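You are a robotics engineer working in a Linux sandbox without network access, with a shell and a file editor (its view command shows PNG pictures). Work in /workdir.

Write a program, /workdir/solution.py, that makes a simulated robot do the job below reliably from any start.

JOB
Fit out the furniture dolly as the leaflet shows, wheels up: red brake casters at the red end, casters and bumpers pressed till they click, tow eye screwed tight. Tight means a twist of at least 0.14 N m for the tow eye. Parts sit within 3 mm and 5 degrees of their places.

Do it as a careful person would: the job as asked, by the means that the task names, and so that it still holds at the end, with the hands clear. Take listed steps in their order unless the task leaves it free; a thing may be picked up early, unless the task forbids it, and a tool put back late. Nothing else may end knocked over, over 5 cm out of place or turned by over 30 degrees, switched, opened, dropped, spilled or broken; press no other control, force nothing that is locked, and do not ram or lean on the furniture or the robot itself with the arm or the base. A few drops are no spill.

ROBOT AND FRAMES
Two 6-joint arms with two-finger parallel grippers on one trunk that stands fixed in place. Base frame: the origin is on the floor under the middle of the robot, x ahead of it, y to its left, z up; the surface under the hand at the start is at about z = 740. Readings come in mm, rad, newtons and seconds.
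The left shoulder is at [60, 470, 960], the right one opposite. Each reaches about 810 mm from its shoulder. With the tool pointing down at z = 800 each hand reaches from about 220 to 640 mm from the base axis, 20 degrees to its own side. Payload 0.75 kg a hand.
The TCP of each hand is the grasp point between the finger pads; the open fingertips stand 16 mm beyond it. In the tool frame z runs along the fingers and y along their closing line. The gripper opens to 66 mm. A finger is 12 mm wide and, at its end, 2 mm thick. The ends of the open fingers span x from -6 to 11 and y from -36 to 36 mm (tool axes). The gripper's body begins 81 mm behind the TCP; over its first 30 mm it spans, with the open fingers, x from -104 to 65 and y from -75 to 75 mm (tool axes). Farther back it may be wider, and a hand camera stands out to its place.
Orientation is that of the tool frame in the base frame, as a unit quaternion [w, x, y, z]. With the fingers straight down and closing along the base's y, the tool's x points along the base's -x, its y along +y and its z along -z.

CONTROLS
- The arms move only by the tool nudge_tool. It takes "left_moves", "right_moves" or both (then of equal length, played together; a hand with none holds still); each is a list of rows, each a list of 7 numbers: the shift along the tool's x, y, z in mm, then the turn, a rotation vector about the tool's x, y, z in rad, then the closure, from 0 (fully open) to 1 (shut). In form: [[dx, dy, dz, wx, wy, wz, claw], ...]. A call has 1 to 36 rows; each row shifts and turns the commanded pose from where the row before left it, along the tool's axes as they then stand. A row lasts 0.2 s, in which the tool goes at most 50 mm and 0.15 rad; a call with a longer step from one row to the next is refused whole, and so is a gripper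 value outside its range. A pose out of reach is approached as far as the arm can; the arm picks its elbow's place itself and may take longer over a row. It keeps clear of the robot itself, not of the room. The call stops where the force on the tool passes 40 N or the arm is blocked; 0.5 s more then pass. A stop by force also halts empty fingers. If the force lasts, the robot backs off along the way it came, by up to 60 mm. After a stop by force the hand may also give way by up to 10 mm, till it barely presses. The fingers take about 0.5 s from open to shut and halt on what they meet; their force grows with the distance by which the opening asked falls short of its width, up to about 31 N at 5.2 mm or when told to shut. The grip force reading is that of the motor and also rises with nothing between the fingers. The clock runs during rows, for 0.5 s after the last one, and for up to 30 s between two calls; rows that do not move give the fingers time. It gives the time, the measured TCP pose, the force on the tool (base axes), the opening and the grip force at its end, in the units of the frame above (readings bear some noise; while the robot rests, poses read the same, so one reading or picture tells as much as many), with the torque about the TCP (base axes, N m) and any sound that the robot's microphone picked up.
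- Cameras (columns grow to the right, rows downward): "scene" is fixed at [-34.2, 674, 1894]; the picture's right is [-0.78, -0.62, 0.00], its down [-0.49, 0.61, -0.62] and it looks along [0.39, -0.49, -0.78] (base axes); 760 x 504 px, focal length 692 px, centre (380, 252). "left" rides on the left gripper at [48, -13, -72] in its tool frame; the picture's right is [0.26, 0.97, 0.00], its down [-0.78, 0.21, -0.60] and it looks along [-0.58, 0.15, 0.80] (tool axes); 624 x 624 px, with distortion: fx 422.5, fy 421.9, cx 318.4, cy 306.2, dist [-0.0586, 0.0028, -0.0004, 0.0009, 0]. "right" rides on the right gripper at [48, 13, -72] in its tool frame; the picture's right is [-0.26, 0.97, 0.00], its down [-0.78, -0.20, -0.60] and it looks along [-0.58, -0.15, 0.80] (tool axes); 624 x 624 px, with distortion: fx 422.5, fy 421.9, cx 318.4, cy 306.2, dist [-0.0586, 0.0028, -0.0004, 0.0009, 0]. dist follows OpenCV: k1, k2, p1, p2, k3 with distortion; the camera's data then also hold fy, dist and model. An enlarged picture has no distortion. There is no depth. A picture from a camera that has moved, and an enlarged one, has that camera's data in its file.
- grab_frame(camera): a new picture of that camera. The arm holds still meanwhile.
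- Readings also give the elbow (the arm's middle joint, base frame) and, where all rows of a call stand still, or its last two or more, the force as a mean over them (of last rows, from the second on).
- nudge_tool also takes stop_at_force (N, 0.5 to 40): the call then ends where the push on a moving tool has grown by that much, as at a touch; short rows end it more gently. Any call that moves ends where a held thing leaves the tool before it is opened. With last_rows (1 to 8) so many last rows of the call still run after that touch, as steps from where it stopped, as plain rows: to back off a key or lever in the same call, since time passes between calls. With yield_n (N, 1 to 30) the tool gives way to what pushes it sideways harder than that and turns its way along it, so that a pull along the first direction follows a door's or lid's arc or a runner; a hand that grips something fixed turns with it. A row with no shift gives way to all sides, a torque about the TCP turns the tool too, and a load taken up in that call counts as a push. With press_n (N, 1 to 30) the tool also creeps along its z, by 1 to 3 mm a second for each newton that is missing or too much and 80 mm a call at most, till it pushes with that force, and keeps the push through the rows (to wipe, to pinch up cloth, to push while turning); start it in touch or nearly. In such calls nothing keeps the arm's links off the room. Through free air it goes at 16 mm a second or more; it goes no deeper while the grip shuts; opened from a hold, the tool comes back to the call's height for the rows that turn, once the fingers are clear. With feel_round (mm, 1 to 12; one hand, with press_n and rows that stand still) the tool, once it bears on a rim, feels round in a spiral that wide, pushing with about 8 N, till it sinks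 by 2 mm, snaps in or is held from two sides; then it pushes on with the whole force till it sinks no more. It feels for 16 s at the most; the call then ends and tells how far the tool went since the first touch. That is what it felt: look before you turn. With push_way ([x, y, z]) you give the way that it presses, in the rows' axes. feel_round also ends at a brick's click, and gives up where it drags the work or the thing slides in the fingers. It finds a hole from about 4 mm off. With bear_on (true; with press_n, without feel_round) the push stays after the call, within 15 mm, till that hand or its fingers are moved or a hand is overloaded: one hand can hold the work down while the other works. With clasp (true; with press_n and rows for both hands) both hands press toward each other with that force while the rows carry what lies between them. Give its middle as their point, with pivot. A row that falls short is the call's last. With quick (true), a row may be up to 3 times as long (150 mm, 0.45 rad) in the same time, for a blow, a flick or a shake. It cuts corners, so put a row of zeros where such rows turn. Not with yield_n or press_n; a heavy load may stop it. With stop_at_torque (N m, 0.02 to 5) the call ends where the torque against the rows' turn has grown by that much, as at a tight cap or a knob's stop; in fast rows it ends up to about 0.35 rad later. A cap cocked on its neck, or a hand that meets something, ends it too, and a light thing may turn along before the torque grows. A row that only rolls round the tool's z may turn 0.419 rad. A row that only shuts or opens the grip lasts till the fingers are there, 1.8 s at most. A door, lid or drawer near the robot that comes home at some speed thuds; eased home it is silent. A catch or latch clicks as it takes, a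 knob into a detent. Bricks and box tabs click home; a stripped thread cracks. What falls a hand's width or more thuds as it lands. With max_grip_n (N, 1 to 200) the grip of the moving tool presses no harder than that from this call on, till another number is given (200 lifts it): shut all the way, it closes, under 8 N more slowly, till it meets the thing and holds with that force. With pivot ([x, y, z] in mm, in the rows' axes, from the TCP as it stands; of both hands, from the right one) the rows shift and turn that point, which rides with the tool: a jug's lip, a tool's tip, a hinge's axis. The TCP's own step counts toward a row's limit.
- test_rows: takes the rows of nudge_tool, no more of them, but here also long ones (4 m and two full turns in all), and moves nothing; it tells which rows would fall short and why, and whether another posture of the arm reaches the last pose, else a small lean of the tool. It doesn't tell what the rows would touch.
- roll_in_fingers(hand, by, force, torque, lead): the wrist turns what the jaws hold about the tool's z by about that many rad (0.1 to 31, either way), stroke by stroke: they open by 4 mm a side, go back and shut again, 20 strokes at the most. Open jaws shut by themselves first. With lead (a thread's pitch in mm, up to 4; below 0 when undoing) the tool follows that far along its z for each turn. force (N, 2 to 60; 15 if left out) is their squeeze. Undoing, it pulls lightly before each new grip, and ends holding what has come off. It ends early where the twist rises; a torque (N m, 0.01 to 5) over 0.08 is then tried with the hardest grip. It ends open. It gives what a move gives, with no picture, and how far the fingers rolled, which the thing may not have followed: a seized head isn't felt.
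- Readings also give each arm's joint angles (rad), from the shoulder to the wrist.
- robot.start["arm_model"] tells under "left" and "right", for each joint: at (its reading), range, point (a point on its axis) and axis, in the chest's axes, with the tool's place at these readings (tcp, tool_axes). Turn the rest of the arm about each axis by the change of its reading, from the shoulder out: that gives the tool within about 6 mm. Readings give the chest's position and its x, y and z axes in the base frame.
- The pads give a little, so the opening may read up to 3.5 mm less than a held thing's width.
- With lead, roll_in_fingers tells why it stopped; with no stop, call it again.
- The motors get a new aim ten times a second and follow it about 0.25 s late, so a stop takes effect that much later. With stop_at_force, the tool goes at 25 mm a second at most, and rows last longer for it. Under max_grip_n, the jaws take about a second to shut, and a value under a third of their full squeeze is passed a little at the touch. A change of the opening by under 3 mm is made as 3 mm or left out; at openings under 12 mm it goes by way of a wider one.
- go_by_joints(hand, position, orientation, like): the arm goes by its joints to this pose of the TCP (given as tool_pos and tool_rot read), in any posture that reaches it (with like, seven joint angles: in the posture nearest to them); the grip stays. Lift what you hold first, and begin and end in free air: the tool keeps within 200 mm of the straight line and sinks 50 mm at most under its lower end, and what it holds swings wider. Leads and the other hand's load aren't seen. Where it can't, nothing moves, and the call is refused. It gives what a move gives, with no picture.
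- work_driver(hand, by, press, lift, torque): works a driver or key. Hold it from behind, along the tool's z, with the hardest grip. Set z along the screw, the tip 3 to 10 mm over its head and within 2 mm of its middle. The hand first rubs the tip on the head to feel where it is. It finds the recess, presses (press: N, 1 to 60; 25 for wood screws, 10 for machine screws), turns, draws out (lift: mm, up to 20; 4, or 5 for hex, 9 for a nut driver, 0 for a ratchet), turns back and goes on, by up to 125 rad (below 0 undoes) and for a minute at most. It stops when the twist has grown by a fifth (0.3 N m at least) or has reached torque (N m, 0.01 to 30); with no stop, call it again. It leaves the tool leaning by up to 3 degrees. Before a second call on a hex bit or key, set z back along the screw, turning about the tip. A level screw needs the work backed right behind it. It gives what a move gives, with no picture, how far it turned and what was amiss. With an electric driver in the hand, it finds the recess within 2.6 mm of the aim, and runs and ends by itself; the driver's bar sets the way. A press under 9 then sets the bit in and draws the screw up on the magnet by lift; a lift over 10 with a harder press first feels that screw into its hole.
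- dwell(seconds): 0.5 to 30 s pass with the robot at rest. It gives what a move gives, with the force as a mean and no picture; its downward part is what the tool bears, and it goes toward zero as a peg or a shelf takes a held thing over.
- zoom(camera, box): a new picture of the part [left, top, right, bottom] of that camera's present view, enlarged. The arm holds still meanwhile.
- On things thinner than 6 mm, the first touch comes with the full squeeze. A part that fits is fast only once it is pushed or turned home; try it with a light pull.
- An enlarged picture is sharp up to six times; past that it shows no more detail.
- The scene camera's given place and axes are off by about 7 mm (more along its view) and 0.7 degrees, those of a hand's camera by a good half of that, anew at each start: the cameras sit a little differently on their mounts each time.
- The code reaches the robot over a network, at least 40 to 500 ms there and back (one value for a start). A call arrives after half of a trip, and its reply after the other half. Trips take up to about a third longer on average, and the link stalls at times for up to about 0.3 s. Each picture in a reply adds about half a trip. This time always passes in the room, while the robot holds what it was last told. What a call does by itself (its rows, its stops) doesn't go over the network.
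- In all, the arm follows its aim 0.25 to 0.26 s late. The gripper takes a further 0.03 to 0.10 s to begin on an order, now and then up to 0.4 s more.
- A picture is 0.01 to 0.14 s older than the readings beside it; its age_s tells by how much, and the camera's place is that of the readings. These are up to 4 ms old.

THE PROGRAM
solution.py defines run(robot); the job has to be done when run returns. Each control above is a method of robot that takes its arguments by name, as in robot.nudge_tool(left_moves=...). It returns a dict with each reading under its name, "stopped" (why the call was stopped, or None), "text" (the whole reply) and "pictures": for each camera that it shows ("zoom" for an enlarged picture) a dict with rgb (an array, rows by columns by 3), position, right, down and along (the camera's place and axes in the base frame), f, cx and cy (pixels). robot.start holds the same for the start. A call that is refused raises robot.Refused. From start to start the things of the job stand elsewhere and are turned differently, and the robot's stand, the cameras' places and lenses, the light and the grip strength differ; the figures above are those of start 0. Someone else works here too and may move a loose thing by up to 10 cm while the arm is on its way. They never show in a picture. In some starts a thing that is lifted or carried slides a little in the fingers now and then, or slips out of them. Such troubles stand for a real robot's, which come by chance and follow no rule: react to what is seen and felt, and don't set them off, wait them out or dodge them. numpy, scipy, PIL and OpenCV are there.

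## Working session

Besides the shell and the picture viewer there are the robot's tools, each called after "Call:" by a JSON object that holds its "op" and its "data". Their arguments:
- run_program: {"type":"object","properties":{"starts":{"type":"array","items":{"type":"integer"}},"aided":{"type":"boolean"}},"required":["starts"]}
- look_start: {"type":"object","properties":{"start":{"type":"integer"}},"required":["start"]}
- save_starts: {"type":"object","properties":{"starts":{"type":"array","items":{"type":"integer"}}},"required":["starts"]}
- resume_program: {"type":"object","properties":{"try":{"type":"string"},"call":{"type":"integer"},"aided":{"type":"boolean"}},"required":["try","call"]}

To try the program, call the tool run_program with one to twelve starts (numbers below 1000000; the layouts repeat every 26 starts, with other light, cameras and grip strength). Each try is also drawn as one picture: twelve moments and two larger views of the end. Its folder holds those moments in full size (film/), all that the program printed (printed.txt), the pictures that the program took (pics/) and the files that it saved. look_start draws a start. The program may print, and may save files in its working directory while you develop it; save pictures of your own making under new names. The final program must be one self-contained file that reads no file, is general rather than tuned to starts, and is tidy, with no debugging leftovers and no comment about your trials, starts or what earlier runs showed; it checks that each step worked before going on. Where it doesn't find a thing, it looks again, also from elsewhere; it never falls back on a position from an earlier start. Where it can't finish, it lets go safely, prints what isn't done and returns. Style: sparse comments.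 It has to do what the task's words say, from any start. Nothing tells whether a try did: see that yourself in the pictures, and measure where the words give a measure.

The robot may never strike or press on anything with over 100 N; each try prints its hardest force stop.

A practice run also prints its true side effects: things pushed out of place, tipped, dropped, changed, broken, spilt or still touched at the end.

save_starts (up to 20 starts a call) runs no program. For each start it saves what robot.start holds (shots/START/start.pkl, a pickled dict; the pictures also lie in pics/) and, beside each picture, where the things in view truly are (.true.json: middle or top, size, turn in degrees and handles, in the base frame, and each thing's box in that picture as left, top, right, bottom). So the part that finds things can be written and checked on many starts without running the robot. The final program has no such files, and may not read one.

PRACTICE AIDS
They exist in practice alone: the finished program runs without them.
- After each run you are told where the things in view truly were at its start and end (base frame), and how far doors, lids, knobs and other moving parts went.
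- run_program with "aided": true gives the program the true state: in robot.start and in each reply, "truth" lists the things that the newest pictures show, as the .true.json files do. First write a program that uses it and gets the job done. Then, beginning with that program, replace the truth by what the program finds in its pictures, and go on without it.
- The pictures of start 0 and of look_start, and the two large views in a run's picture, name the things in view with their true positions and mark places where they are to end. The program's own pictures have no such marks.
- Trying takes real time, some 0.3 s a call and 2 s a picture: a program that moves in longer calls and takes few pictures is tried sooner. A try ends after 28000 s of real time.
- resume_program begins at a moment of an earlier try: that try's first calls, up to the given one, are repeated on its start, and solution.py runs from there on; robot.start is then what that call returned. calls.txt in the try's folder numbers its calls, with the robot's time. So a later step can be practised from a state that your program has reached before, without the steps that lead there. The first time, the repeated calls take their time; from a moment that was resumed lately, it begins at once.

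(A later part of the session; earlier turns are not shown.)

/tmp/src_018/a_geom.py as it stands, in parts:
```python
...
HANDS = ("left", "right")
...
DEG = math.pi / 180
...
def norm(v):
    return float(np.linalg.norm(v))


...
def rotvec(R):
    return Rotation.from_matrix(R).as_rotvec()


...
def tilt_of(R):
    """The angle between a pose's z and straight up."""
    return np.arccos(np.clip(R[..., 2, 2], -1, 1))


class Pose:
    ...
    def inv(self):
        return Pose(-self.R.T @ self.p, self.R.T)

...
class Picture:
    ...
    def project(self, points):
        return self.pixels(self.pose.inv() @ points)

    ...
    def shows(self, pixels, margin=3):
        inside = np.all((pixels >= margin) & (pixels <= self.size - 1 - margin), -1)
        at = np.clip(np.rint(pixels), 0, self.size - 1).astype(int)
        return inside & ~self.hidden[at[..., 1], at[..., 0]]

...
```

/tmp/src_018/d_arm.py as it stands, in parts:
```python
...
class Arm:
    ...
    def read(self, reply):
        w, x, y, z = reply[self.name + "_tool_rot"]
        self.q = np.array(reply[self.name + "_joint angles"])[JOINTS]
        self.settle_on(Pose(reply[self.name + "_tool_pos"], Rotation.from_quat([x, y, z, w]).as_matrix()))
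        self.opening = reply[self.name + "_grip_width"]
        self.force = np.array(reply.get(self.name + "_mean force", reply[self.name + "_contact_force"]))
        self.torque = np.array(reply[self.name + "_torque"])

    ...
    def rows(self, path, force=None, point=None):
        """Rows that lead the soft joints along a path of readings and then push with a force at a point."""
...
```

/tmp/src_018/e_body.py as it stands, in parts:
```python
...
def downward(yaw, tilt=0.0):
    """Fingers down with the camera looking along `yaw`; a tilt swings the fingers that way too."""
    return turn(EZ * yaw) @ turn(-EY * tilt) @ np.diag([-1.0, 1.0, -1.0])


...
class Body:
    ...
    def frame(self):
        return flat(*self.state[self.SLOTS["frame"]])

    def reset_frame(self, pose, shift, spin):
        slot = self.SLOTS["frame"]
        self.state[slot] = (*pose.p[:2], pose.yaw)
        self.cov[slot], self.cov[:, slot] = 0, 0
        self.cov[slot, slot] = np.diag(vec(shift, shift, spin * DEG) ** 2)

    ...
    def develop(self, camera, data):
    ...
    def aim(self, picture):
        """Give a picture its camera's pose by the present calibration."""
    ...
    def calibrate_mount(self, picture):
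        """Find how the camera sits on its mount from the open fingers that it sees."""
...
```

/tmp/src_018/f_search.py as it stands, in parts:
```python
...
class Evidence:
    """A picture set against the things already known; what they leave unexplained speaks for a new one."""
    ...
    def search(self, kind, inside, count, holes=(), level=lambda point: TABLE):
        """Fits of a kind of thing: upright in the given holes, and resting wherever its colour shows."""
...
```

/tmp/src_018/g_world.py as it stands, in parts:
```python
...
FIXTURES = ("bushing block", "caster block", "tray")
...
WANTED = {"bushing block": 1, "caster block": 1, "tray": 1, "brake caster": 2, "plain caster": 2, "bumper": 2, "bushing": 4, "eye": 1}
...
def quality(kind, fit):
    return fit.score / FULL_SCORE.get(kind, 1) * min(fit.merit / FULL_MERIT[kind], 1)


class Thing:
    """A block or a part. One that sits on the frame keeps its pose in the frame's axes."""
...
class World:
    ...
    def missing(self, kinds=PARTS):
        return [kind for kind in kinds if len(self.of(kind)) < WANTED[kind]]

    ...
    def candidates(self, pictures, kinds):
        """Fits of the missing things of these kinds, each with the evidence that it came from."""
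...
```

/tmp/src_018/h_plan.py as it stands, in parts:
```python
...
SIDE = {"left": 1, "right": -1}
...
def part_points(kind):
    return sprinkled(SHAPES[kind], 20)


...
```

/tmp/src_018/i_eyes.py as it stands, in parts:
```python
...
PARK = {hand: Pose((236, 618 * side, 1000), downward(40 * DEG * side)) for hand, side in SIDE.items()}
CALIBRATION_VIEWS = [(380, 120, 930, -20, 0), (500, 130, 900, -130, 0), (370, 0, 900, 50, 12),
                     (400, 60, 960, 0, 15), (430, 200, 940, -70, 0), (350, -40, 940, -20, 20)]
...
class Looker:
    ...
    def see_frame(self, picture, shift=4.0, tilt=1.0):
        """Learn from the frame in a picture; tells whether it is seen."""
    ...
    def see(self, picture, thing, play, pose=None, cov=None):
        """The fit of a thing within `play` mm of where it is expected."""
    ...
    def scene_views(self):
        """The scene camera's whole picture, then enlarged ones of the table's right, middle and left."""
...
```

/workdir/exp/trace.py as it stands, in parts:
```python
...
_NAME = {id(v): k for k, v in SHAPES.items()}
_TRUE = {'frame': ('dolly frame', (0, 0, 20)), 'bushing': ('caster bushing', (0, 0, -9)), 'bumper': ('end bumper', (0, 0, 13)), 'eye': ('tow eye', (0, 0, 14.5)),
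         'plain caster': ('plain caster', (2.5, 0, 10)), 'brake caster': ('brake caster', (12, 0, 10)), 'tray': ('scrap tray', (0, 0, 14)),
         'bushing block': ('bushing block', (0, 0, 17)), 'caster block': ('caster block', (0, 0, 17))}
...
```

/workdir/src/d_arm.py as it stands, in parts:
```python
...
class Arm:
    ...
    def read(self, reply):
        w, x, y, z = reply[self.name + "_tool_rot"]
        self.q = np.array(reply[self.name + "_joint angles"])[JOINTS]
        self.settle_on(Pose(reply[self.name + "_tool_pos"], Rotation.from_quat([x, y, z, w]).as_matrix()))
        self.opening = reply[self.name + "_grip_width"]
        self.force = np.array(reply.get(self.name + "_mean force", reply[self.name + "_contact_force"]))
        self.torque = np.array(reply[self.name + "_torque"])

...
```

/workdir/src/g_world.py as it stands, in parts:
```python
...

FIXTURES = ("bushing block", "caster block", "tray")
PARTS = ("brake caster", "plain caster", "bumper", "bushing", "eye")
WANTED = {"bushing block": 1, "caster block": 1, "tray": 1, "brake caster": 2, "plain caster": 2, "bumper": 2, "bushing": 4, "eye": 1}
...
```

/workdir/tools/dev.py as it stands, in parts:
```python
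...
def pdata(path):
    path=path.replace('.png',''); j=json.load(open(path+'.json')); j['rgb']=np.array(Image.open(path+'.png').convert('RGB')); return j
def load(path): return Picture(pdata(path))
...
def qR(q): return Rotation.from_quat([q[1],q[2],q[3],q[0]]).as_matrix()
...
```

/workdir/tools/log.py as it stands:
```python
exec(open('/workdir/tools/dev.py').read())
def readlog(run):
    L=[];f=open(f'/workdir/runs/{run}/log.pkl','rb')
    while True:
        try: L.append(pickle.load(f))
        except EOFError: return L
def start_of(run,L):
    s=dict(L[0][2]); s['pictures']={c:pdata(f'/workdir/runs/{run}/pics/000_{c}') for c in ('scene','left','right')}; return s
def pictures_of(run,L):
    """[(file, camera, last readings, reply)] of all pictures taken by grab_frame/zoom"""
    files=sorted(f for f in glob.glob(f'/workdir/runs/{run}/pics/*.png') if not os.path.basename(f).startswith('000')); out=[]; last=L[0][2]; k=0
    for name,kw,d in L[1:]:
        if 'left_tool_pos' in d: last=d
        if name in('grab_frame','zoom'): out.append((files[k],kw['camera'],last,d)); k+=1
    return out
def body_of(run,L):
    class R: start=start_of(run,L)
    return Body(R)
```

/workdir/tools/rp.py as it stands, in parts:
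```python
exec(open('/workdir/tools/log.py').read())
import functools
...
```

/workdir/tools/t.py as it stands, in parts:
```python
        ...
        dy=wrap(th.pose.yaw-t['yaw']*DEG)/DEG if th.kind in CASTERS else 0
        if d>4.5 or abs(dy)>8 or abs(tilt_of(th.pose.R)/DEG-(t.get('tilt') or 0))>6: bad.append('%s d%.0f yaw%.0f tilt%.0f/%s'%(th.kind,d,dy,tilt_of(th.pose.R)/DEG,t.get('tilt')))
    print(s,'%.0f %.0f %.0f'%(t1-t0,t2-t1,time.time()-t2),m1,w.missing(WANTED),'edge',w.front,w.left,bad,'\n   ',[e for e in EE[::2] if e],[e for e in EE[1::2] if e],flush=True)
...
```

```bash
cd /workdir; cat > tools/fake.py <<'E'
exec(open('/workdir/tools/log.py').read())
cv2.setNumThreads(1)
KIND={'dolly frame':'frame','caster bushing':'bushing','end bumper':'bumper','tow eye':'eye','scrap tray':'tray'}
MID={'frame':(0,0,20),'bushing':(0,0,-9),'bumper':(0,0,13),'eye':(0,0,14.5),'plain caster':(2.5,0,10),'brake caster':(12,0,10),'tray':(0,0,14),'bushing block':(0,0,17),'caster block':(0,0,17)}
class Fake(Job):
    """replays the pictures of a survey-data run"""
    def __init__(s,run):
        L=readlog(run)
        class R: start=start_of(run,L)
        super().__init__(R); s.shots=pictures_of(run,L); s.k=0; s.extra=0
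        T={}
        for _,_,d in L:
            for t in d.get('truth',[]): T[(t['name'],tuple(np.round(np.array(t['centre'])/10)))]=t
        s.T=[dict(t,kind=KIND.get(t['name'],t['name'])) for t in T.values() if KIND.get(t['name'],t['name']) in MID]
        s.body.photo=s.photo
    def goto(s,k):
        s.k=k
        for a in s.arms.values(): a.read(s.shots[k][2])
    def send(s,places,hands=HANDS):
        if places is PARK: s.goto(0)
    def travel(s,arm,goal,opening=None):
        d=[norm(goal.p-x[2][arm.name+'_tool_pos'])+100*norm(rotvec(goal.R.T@qR(x[2][arm.name+'_tool_rot']))) if x[1]==arm.name else 1e9 for x in s.shots]
        s.extra+=min(d)>45; s.goto(int(np.argmin(d)))
    def photo(s,camera,box=None):
        if box is not None: s.k+=1
        f,c=s.shots[s.k][:2]; assert c==camera,(c,camera)
        p=s.body.develop(c,pdata(f)); p.number=s.k; return p
    def error(s,kind,pose):
        c=pose@MID[kind]; d,k=min([(norm(c-t['centre']),k) for k,t in enumerate(s.T) if t['kind']==kind]+[(999,0)]); t=s.T[k]
        per={'bumper':180,'eye':180,'caster block':180,'tray':180}.get(kind,360)
        dy=0 if kind=='bushing' else (pose.yaw/DEG-t['yaw']+per/2)%per-per/2
        return d,dy,tilt_of(pose.R)/DEG-(t.get('tilt') or 0)
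    def report(s):
        bad=[]; worst=0
        for kind,pose in [('frame',s.body.frame)]+[(t.kind,t.pose) for t in s.world.things]:
            d,dy,dt=s.error(kind,pose)
            if d>7 or abs(dy)>8 or abs(dt)>7: bad.append('%s d%.0f yaw%.0f tilt%.0f'%(kind,d,dy,dt))
        return 'frame %.1f missing %s edges %.0f %.0f extra %d %s'%(s.error('frame',s.body.frame)[0],s.world.missing(WANTED),s.world.front,s.world.left,s.extra,bad)
STARTS=[26,34,53,54,55,56,57,58,59,61,62,63]
E
cat > /tmp/c1.py <<'E'
exec(open('/workdir/tools/fake.py').read())
SWEEP = [(420, 320, 1040, 0, -30), (540, 320, 1000, -90, -30), (460, 320, 1040, -120, -30), (500, 80, 1000, -30, 15), (340, 200, 1040, 90, -30)]
LAST=[]
_refine=refine
def refine(*a,**k):
    f=_refine(*a,**k); LAST[:]=[f]; return f
for s in map(int,sys.argv[1:]):
    j=Fake(f'019_start{s}'); b=j.body; t0=time.time()
    ms=[b.calibrate_mount(b.develop(h,b.first_pictures[h])).score for h in HANDS]
    far=j.scene_views(); near=[]
    for hand,side in SIDE.items():
        for x,y,z,yaw,tilt in CALIBRATION_VIEWS[:4]+SWEEP:
            j.travel(j.arms[hand],Pose((x,y*side,z),downward(yaw*side*DEG,tilt*DEG))); near.append(b.photo(hand))
    for p in far+near:
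        fit=max(Evidence(p,[]).search('frame',j.world.inside,2),key=lambda f:f.rank,default=None)
        if fit and quality('frame',fit)>.55: break
    b.reset_frame(fit.pose,25,2); txt='%d mount %.2f %.2f found in %d q%.2f d%.0f t%.0f\n '%(s,*ms,p.number,quality('frame',fit),j.error('frame',fit.pose)[0],time.time()-t0)
    pts=part_points('frame'); seen={c:0 for c in (*HANDS,'scene')}
    def share(p): return p.shows(p.project(b.frame@pts)).mean()
    for p in sorted(near,key=share,reverse=True)+sorted(far,key=share,reverse=True):
        sh=share(p)
        if sh<.15: continue
        b.aim(p); ok=j.see_frame(p,*((10,4) if seen[p.camera]<2 else (6,2.5)) if p.camera!='scene' else (10,.8)); seen[p.camera]+=ok; p.blurs.clear()
        txt+=' %s%d:%.0f%%/%.2f'%(p.camera[0],p.number,sh*100,LAST[0].score)
    for p in far+near: b.aim(p)
    print(txt,'\n  err',np.round(j.error('frame',b.frame),1),'t%.0f'%(time.time()-t0),flush=True)
    pickle.dump((b.state.copy(),b.cov),open(f'/tmp/cal{s}.pkl','wb'))
E
(python3 /tmp/c1.py 26 34 53 54 55 56 > /tmp/o1 2>&1 &  python3 /tmp/c1.py 57 58 59 61 62 63 > /tmp/o2 2>&1; wait); cat /tmp/o1 /tmp/o2
```

```text
26 mount 0.83 0.82 found in 0 q0.68 d35 t5
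  l10:78%/0.98 r19:74%/0.95 r20:60%/0.99 l11:56%/0.98 l12:63%/0.95 l7:54%/0.97 l6:41%/0.99 r21:58%/0.94 r16:53%/0.99 r15:36%/0.96 l5:43%/0.99 l8:30%/0.99 l9:34%/0.99 r14:41%/0.92 r17:29%/1.00 r18:25%/0.95 s2:26%/0.75 s0:23%/0.97 s3:25%/0.93 
  err [ 4.3 -0.5  0. ] t11
34 mount 0.79 0.79 found in 0 q1.45 d14 t4
  l6:93%/0.95 l10:62%/0.98 r20:80%/0.94 l9:65%/0.91 l11:52%/0.98 l12:45%/1.00 r15:46%/0.97 r19:42%/0.93 l8:35%/0.96 l5:34%/0.96 l4:25%/0.98 r21:28%/1.00 r18:28%/0.89 r16:25%/0.95 l7:24%/0.98 r17:32%/1.00 r14:26%/1.02 s2:57%/1.00 s0:53%/1.01 s3:32%/1.02 s1:31%/1.00 
  err [3.1 0.2 0. ] t11
53 mount 0.76 0.68 found in 0 q1.32 d9 t5
  l10:70%/0.97 r19:66%/0.96 l11:65%/1.00 r20:61%/0.94 l6:54%/1.00 r21:50%/0.99 r15:51%/0.86 l7:49%/0.97 r16:43%/0.93 l12:42%/0.99 l8:40%/0.99 r17:39%/1.00 l9:34%/0.96 r18:34%/0.96 r14:29%/0.96 l5:29%/0.98 s2:61%/0.94 s1:61%/0.94 s0:60%/0.92 s3:43%/0.96 
  err [2.1 0.6 0. ] t11
54 mount 0.71 0.73 found in 0 q1.35 d12 t5
  l6:86%/0.99 l8:73%/0.92 r20:64%/0.87 l10:61%/0.98 l9:65%/0.90 l11:54%/0.96 l12:52%/0.97 r15:36%/0.81 r16:34%/1.00 l5:37%/0.97 l7:33%/0.95 r19:27%/0.99 r21:22%/1.00 r17:20%/1.00 l4:24%/1.01 r18:16%/0.97 s2:98%/0.96 s0:98%/0.94 s3:84%/0.98 
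  err [ 1.5 -0.2  0. ] t11
55 mount 0.65 0.76 found in 0 q1.39 d3 t5
  l12:79%/0.98 l5:68%/0.98 l9:67%/0.92 l10:66%/0.99 l6:66%/0.98 l7:52%/0.99 r20:50%/0.96 l11:42%/1.01 r19:39%/0.98 r16:38%/0.99 r21:39%/0.98 l4:26%/0.97 r15:25%/0.97 l8:25%/1.00 s0:100%/0.98 s2:99%/0.97 s3:78%/0.98 s1:28%/1.00 
  err [2.6 0.5 0. ] t11
56 mount 0.52 0.84 found in 0 q1.40 d15 t5
  l12:76%/0.89 l10:73%/0.85 r19:60%/1.00 l7:68%/0.96 r21:61%/0.90 r16:54%/0.98 r20:54%/0.89 l11:50%/0.88 l5:50%/0.97 r14:44%/0.96 l9:43%/0.88 r15:35%/0.99 l6:36%/0.98 r18:28%/1.00 r17:25%/1.01 l8:23%/1.01 s0:100%/0.98 s2:100%/0.96 s1:47%/0.98 s3:50%/0.99 
  err [ 1.8 -0.1  0. ] t12
57 mount 0.79 0.72 found in 0 q1.26 d18 t5
  r21:78%/1.00 r19:71%/0.99 l11:70%/0.93 r18:68%/0.98 r20:61%/1.00 r16:51%/0.96 l12:49%/0.98 r15:58%/0.98 r14:49%/0.99 l10:43%/1.00 l7:36%/0.98 l5:33%/0.96 l6:37%/0.99 l8:26%/0.98 r17:29%/1.00 l9:23%/1.00 r13:17%/0.96 s2:63%/0.85 s1:62%/0.86 s0:61%/0.89 s3:29%/0.81 
  err [4.2 0.  0. ] t11
58 mount 0.79 0.58 found in 0 q1.38 d13 t5
  l10:92%/0.98 l6:64%/0.96 l12:66%/1.00 r20:64%/0.93 l9:53%/0.96 l11:53%/0.98 l7:52%/0.97 r19:48%/0.98 l5:42%/0.98 l8:38%/0.92 r15:40%/0.83 r16:36%/0.92 r21:31%/1.00 r18:19%/0.92 r17:18%/1.00 r14:19%/0.88 s0:100%/0.97 s2:100%/0.97 s3:73%/0.99 s1:24%/0.93 
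  err [5.1 0.1 0. ] t11
59 mount 0.79 0.86 found in 0 q1.37 d8 t5
  l10:85%/0.98 l12:69%/0.98 r19:63%/1.00 l11:61%/0.98 r20:59%/0.98 l7:55%/0.89 r21:47%/0.99 r16:46%/0.96 l9:49%/0.98 l6:47%/0.97 l5:46%/0.97 l8:37%/0.88 r14:29%/0.80 r15:29%/0.96 r17:22%/0.96 r18:22%/0.98 s0:100%/0.95 s2:100%/0.94 s1:98%/0.90 s3:54%/0.98 
  err [2.3 0.5 0. ] t11
61 mount 0.78 0.79 found in 0 q1.36 d17 t5
  l10:85%/0.98 l12:63%/0.97 r19:66%/0.98 r20:61%/1.00 l7:53%/0.96 l6:52%/0.99 r16:54%/0.95 l5:47%/0.99 l11:53%/1.00 r21:51%/0.99 l9:43%/0.99 r14:39%/0.99 r15:33%/0.97 l8:29%/1.00 r18:20%/0.95 r17:20%/1.00 s0:100%/0.94 s2:100%/0.90 s3:43%/0.89 s1:22%/0.84 
  err [5.6 0.6 0. ] t11
62 mount 0.73 0.75 found in 0 q1.30 d18 t5
  l10:72%/0.95 l12:61%/0.99 r20:55%/0.95 r21:71%/1.00 l11:61%/0.98 r19:64%/0.95 l7:51%/0.98 l5:46%/0.98 r16:53%/0.98 r14:48%/0.95 l9:39%/1.00 r15:43%/0.98 l6:35%/0.94 r18:37%/0.95 l8:28%/0.93 r17:22%/1.01 s0:100%/0.92 s2:100%/0.92 s1:96%/0.92 s3:52%/0.99 
  err [4.2 0.3 0. ] t11
63 mount 0.87 0.78 found in 0 q1.33 d5 t5
  l6:87%/0.98 r20:79%/0.84 l10:65%/0.98 l9:62%/0.98 l12:51%/0.98 l11:49%/0.99 l8:51%/0.97 r15:43%/0.83 r19:39%/0.99 l5:38%/0.96 l4:34%/0.97 r18:28%/0.99 r17:25%/1.00 r21:27%/0.99 l7:23%/0.96 r16:22%/0.97 r14:20%/0.62 s2:49%/0.97 s3:49%/0.98 s0:47%/0.93 s1:37%/0.96 
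  err [2.9 0.4 0. ] t12
```

```bash
cd /workdir; cat > /tmp/c2.py <<'E'
exec(open('/workdir/tools/fake.py').read())
def prepared(s):
    j=Fake(f'019_start{s}'); b=j.body; b.state[:],b.cov=pickle.load(open(f'/tmp/cal{s}.pkl','rb')); pics=[]
    for k,x in enumerate(j.shots):
        j.goto(k); pics.append(j.photo(x[1]))
    return j,pics
def scores(j,kind,pose,views,source):
    th=Thing(kind,pose); out=[]
    near=sorted((v for v in views if v is not source and v.shows(v.project(th.middle),15) and (v.pose.inv()@th.middle)[2]>50),key=lambda v:norm(th.middle-v.pose.p)/v.f[0])[:5]
    for v in near:
        f=j.see(v,th,9); out.append((v.number,f.score,f.count,norm(f.pose.p-pose.p)))
    return out
if __name__=='__main__':
  for s in map(int,sys.argv[1:]):
    j,pics=prepared(s); w=j.world; rows=[]; t0=time.time(); tv=0
    for kinds in (FIXTURES,("brake caster","bumper","bushing"),("plain caster","eye")):
        found=w.candidates(pics[1:4]+[pics[k] for k in (4,7,13,16)],kinds); t1=time.time()
        for odds,kind,fit,ev in found:
            q=odds*quality(kind,fit)
            if q>.15: rows.append((s,kind,q,ev.picture.number,j.error(kind,fit.pose),scores(j,kind,fit.pose,pics[1:],ev.picture)))
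        tv+=time.time()-t1
        for t in j.T:
            if t['kind'] in kinds:
                c=[(abs(e[0])+abs(e[1])+abs(e[2]),k) for k,(o,kind,fit,ev) in enumerate(found) if kind==t['kind'] and norm(fit.pose@MID[kind]-t['centre'])<15 for e in [j.error(kind,fit.pose)]]
                if c: w.things.append(Thing(t['kind'],found[min(c)[1]][2].pose))
                else: print('  none for',t['kind'],t['centre'])
    print(s,'t %.0f vet %.0f'%(time.time()-t0,tv),len(rows),flush=True); pickle.dump(rows,open(f'/tmp/rows{s}.pkl','wb'))
E
(python3 /tmp/c2.py 26 34 53 54 55 56 > /tmp/o1 2>&1 &  python3 /tmp/c2.py 57 58 59 61 62 63 > /tmp/o2 2>&1; wait); cat /tmp/o1 /tmp/o2
```

```text
  none for plain caster [511.0, -323.0, 756.0]
26 t 77 vet 13 97
34 t 86 vet 13 86
  none for plain caster [487.0, -229.0, 784.0]
53 t 73 vet 8 62
54 t 80 vet 13 98
55 t 82 vet 16 107
  none for bushing [360.0, 291.0, 759.0]
  none for bushing [548.0, 368.0, 751.0]
56 t 81 vet 12 91
  none for bumper [348.0, -11.0, 753.0]
57 t 77 vet 11 83
58 t 83 vet 15 107
59 t 89 vet 13 95
61 t 70 vet 12 87
62 t 77 vet 11 79
  none for plain caster [348.0, -207.0, 756.0]
63 t 78 vet 11 68
```

```bash
cd /workdir; cat > /tmp/c3.py <<'E'
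import pickle,glob,numpy as np,collections
rows=[r for f in sorted(glob.glob('/tmp/rows*.pkl')) for r in pickle.load(open(f,'rb'))]
def sup(r):
    sc=sorted([x[1] for x in r[5] if x[2]/max(x[1],.05)>12 or x[1]<.05],reverse=True)
    return np.mean((sc+[.3]*3)[:3])
by=collections.defaultdict(lambda:([],[],[]))
for r in rows:
    d,dy,dt=r[4]; cls=0 if d<12 and abs(dy)<15 and abs(dt)<15 else 1 if d<30 else 2
    by[r[1]][cls].append((sup(r),r))
for k,(t,n,f) in by.items():
    print(k,'true',len(t),np.round(np.percentile([x[0] for x in t],[0,5,20,50]),2),'| near',len(n),np.round(sorted([x[0] for x in n])[-5:],2),'| false',len(f),np.round(sorted([x[0] for x in f])[-5:],2))
    for lab,L in (('lowtrue',sorted(t,key=lambda x:x[0])[:2]),('near',sorted(n,key=lambda x:-x[0])[:2]),('false',sorted(f,key=lambda x:-x[0])[:1])):
        for s_,r in L: print('    ',lab,r[0],'q%.2f pic%d'%r[2:4],np.round(r[4]),' '.join('%d:%.2f/%d/%.0f'%x for x in r[5]))
E
python3 /tmp/c3.py
```

```text
bushing block true 35 [0.97 0.97 0.98 0.99] | near 3 [0.3  0.79 0.8 ] | false 36 [0.41 0.41 0.41 0.43 0.45]
     lowtrue 58 q0.99 pic3 [6. 0. 0.] 5:0.97/359/1 6:0.99/301/1 4:0.94/288/2 9:0.73/139/2
     lowtrue 58 q0.99 pic3 [6. 0. 0.] 5:0.97/359/1 6:0.99/301/1 4:0.94/289/2 9:0.73/139/2
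     near 62 q0.66 pic4 [  5. 179.   0.] 3:0.79/241/1 5:0.80/279/2 2:0.79/186/1 6:0.81/238/1 9:0.65/166/1
     near 57 q0.74 pic7 [   5. -180.    0.] 3:0.79/232/2 10:0.77/179/1 5:0.78/246/1 2:0.80/186/2 9:0.79/171/1
     false 56 q0.63 pic2 [34. 90.  1.] 3:0.37/119/1 5:0.26/68/6 4:0.37/115/1 6:0.40/108/0 8:0.58/97/1
caster block true 28 [0.55 0.57 0.6  0.67] | near 9 [0.36 0.4  0.55 0.55 0.6 ] | false 48 [0.56 0.58 0.6  0.6  0.61]
     lowtrue 34 q0.91 pic13 [4. 0. 1.] 1:0.51/135/4 16:0.56/147/1 14:0.56/152/1 19:0.51/70/9 2:0.51/108/3
     lowtrue 58 q0.85 pic7 [4. 0. 1.] 20:0.46/103/1 1:0.46/129/2 19:0.61/170/2 2:0.45/103/2 21:0.60/179/2
     near 63 q0.71 pic3 [23.  0.  0.] 20:0.31/94/3 19:0.38/110/11 18:0.67/193/19 21:0.28/91/8 1:0.73/181/16
     near 56 q1.45 pic7 [18.  1.  1.] 1:0.30/83/3 14:0.62/172/19 13:0.59/98/18 15:0.44/93/9 18:0.34/62/5
     false 53 q0.73 pic4 [558.  17.   0.] 3:0.46/119/6 10:0.77/80/10 5:0.28/41/5 6:0.37/83/10 12:0.61/74/11Traceback (most recent call last):
  File "/tmp/c3.py", line 11, in <module>
    print(k,'true',len(t),np.round(np.percentile([x[0] for x in t],[0,5,20,50]),2),'| near',len(n),np.round(sorted([x[0] for x in n])[-5:],2),'| false',len(f),np.round(sorted([x[0] for x in f])[-5:],2))
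                                   ~~~~~~~~~~~~~^^^^^^^^^^^^^^^^^^^^^^^^^^^^^^^
    return _quantile_unchecked(
        a, q, axis, out, overwrite_input, method, keepdims, weights)
    return _ureduce(a,
                    func=_quantile_ureduce_func,
    ...<5 lines>...
                    overwrite_input=overwrite_input,
                    method=method)
    r = func(a, **kwargs)
    result = _quantile(arr,
                       quantiles=q,
    ...<2 lines>...
                       out=out,
                       weights=wgt)
    slices_having_nans = np.isnan(arr[-1, ...])
                                  ~~~^^^^^^^^^
IndexError: index -1 is out of bounds for axis 0 with size 0
```

```bash
cd /workdir; sed -i 's/np.percentile(\[x\[0\] for x in t\],/np.percentile([x[0] for x in t] or [0],/' /tmp/c3.py; python3 /tmp/c3.py | tail -n +12 | cut -c1-190
```

```text
     false 53 q0.73 pic4 [558.  17.   0.] 3:0.46/119/6 10:0.77/80/10 5:0.28/41/5 6:0.37/83/10 12:0.61/74/11
tray true 0 [0. 0. 0. 0.] | near 26 [0.86 0.88 0.89 0.94 0.95] | false 26 [0.48 0.52 0.61 0.74 0.81]
     near 63 q0.95 pic1 [ 6. 89.  2.] 14:0.95/113/12 15:0.95/123/13 13:0.95/150/13 17:0.54/47/2 2:0.69/89/1
     near 63 q0.98 pic2 [  6. -90.   2.] 14:0.95/112/10 1:0.68/102/1 15:0.92/120/11 13:0.94/149/11 17:0.51/46/10
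     false 61 q0.69 pic1 [999.  10.   1.] 14:0.93/138/11 15:0.76/106/13 13:0.73/127/3 21:0.33/12/9 18:0.28/29/6
brake caster true 70 [0.68 0.73 0.76 0.79] | near 21 [0.52 0.56 0.58 0.75 0.76] | false 30 [0.53 0.53 0.55 0.58 0.59]
     lowtrue 53 q0.71 pic13 [ 2. -1.  0.] 14:0.75/90/1 15:0.70/76/1 21:0.57/20/1 18:0.59/56/1
     lowtrue 54 q0.83 pic1 [2. 0. 1.] 20:0.70/185/2 16:0.68/100/2 19:0.77/124/2 18:0.67/87/1 21:0.62/96/2
     near 26 q0.27 pic1 [  6. -15.   0.] 16:0.48/72/5 19:0.65/89/2 14:0.78/96/3 21:0.77/81/5 18:0.74/103/3
     near 55 q0.80 pic7 [ 7. 16.  0.] 16:0.55/76/1 1:0.72/90/3 19:0.73/87/4 14:0.76/100/2 21:0.76/76/4
     false 34 q0.57 pic13 [83.  0.  0.] 1:0.58/80/2 16:0.57/76/2 14:0.39/44/1 2:0.62/66/1 18:0.54/63/1
bushing true 140 [0.72 0.8  0.9  0.93] | near 5 [0.26 0.28 0.3  0.32 0.49] | false 135 [0.51 0.52 0.53 0.57 0.61]
     lowtrue 56 q0.78 pic4 [2. 0. 0.] 8:0.68/39/1 6:0.74/39/1 20:0.75/27/1
     lowtrue 56 q0.77 pic4 [2. 0. 0.] 8:0.70/42/1 6:0.75/41/1 20:0.75/27/1
     near 59 q0.56 pic7 [24.  0. 79.] 3:0.49/29/11 5:0.25/12/10 2:0.46/22/11 12:0.53/20/11 4:0.36/18/11
     near 58 q0.64 pic2 [14.  0. 79.] 5:0.24/15/12 3:0.14/10/16 4:0.30/16/14 6:0.24/13/13 9:0.43/11/11
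     false 62 q0.53 pic13 [458.   0.  79.] 1:0.63/26/12 14:0.55/33/3 15:0.47/26/1 18:0.36/8/14 11:0.64/20/11
bumper true 93 [0.93 0.94 0.97 1.  ] | near 5 [0.62 0.66 0.92 1.   1.  ] | false 62 [0.47 0.47 0.51 0.52 0.56]
     lowtrue 54 q1.00 pic1 [1. 1. 0.] 19:0.76/129/1 18:0.92/167/3 2:0.99/143/1 17:0.86/127/2 13:0.89/162/4
     lowtrue 54 q1.00 pic1 [1. 1. 0.] 19:0.76/129/1 18:0.92/167/3 2:0.99/143/1 17:0.86/126/2 13:0.89/162/4
     near 63 q0.85 pic13 [  4.  -0. 179.] 18:1.00/89/3 1:0.87/76/3 2:0.88/67/2 17:1.00/86/1 15:1.00/79/2
     near 54 q0.86 pic13 [  3.   0. 179.] 19:0.73/55/2 18:1.00/102/4 1:0.99/93/4 2:0.99/80/3 17:1.00/79/1
     false 54 q0.42 pic3 [159.  53. 180.] 10:0.23/8/7 12:0.28/6/7 2:0.70/29/0 5:0.71/28/6 9:0.00/0/0
plain caster true 47 [0.67 0.72 0.76 0.79] | near 24 [0.29 0.3  0.31 0.36 0.57] | false 53 [0.33 0.41 0.45 0.46 0.49]
     lowtrue 53 q0.75 pic13 [ 3. -2.  0.] 15:0.84/73/1 18:0.74/71/1 11:0.43/49/1
     lowtrue 57 q0.78 pic1 [ 5. -2. -0.] 14:0.67/99/1 15:0.66/81/2 13:0.69/75/2 18:0.42/25/10
     near 54 q0.18 pic2 [  5. -19.   0.] 13:0.47/45/2 1:0.74/79/3 15:0.44/42/5 17:0.51/42/8 18:0.34/42/4
     near 54 q0.51 pic2 [   8. -133.   93.] 19:0.16/30/10 21:0.31/43/7 1:0.38/45/0 18:0.40/40/8 17:0.20/16/1
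     false 59 q0.37 pic7 [487. 130.  93.] 3:0.29/30/11 12:0.47/29/8 9:0.57/27/14 16:0.42/20/11
eye true 29 [0.85 0.87 0.91 0.96] | near 3 [0.41 0.44 0.48] | false 132 [0.53 0.53 0.56 0.56 0.57]
     lowtrue 56 q1.17 pic2 [ 3. -0.  0.] 5:0.85/98/1 3:0.86/104/0 10:0.80/78/1 4:0.82/124/0 6:0.85/81/1
     lowtrue 56 q1.04 pic4 [2. 1. 1.] 2:0.89/116/0 5:0.88/105/0 3:0.84/101/1 10:0.83/72/1 6:0.81/81/1
     near 57 q0.36 pic3 [ 14. -69.  99.] 7:0.38/81/10 5:0.30/92/8 2:0.47/75/2 10:0.43/86/3 9:0.54/44/14
     near 57 q0.34 pic2 [ 15. -40.  99.] 3:0.46/78/10 7:0.35/108/5 5:0.31/98/5 10:0.43/92/12 9:0.42/71/4
     false 55 q0.51 pic7 [531.  48.   1.] 20:0.33/181/8 19:0.57/123/3 21:0.60/116/5 18:0.54/109/3 1:0.46/104/3
```

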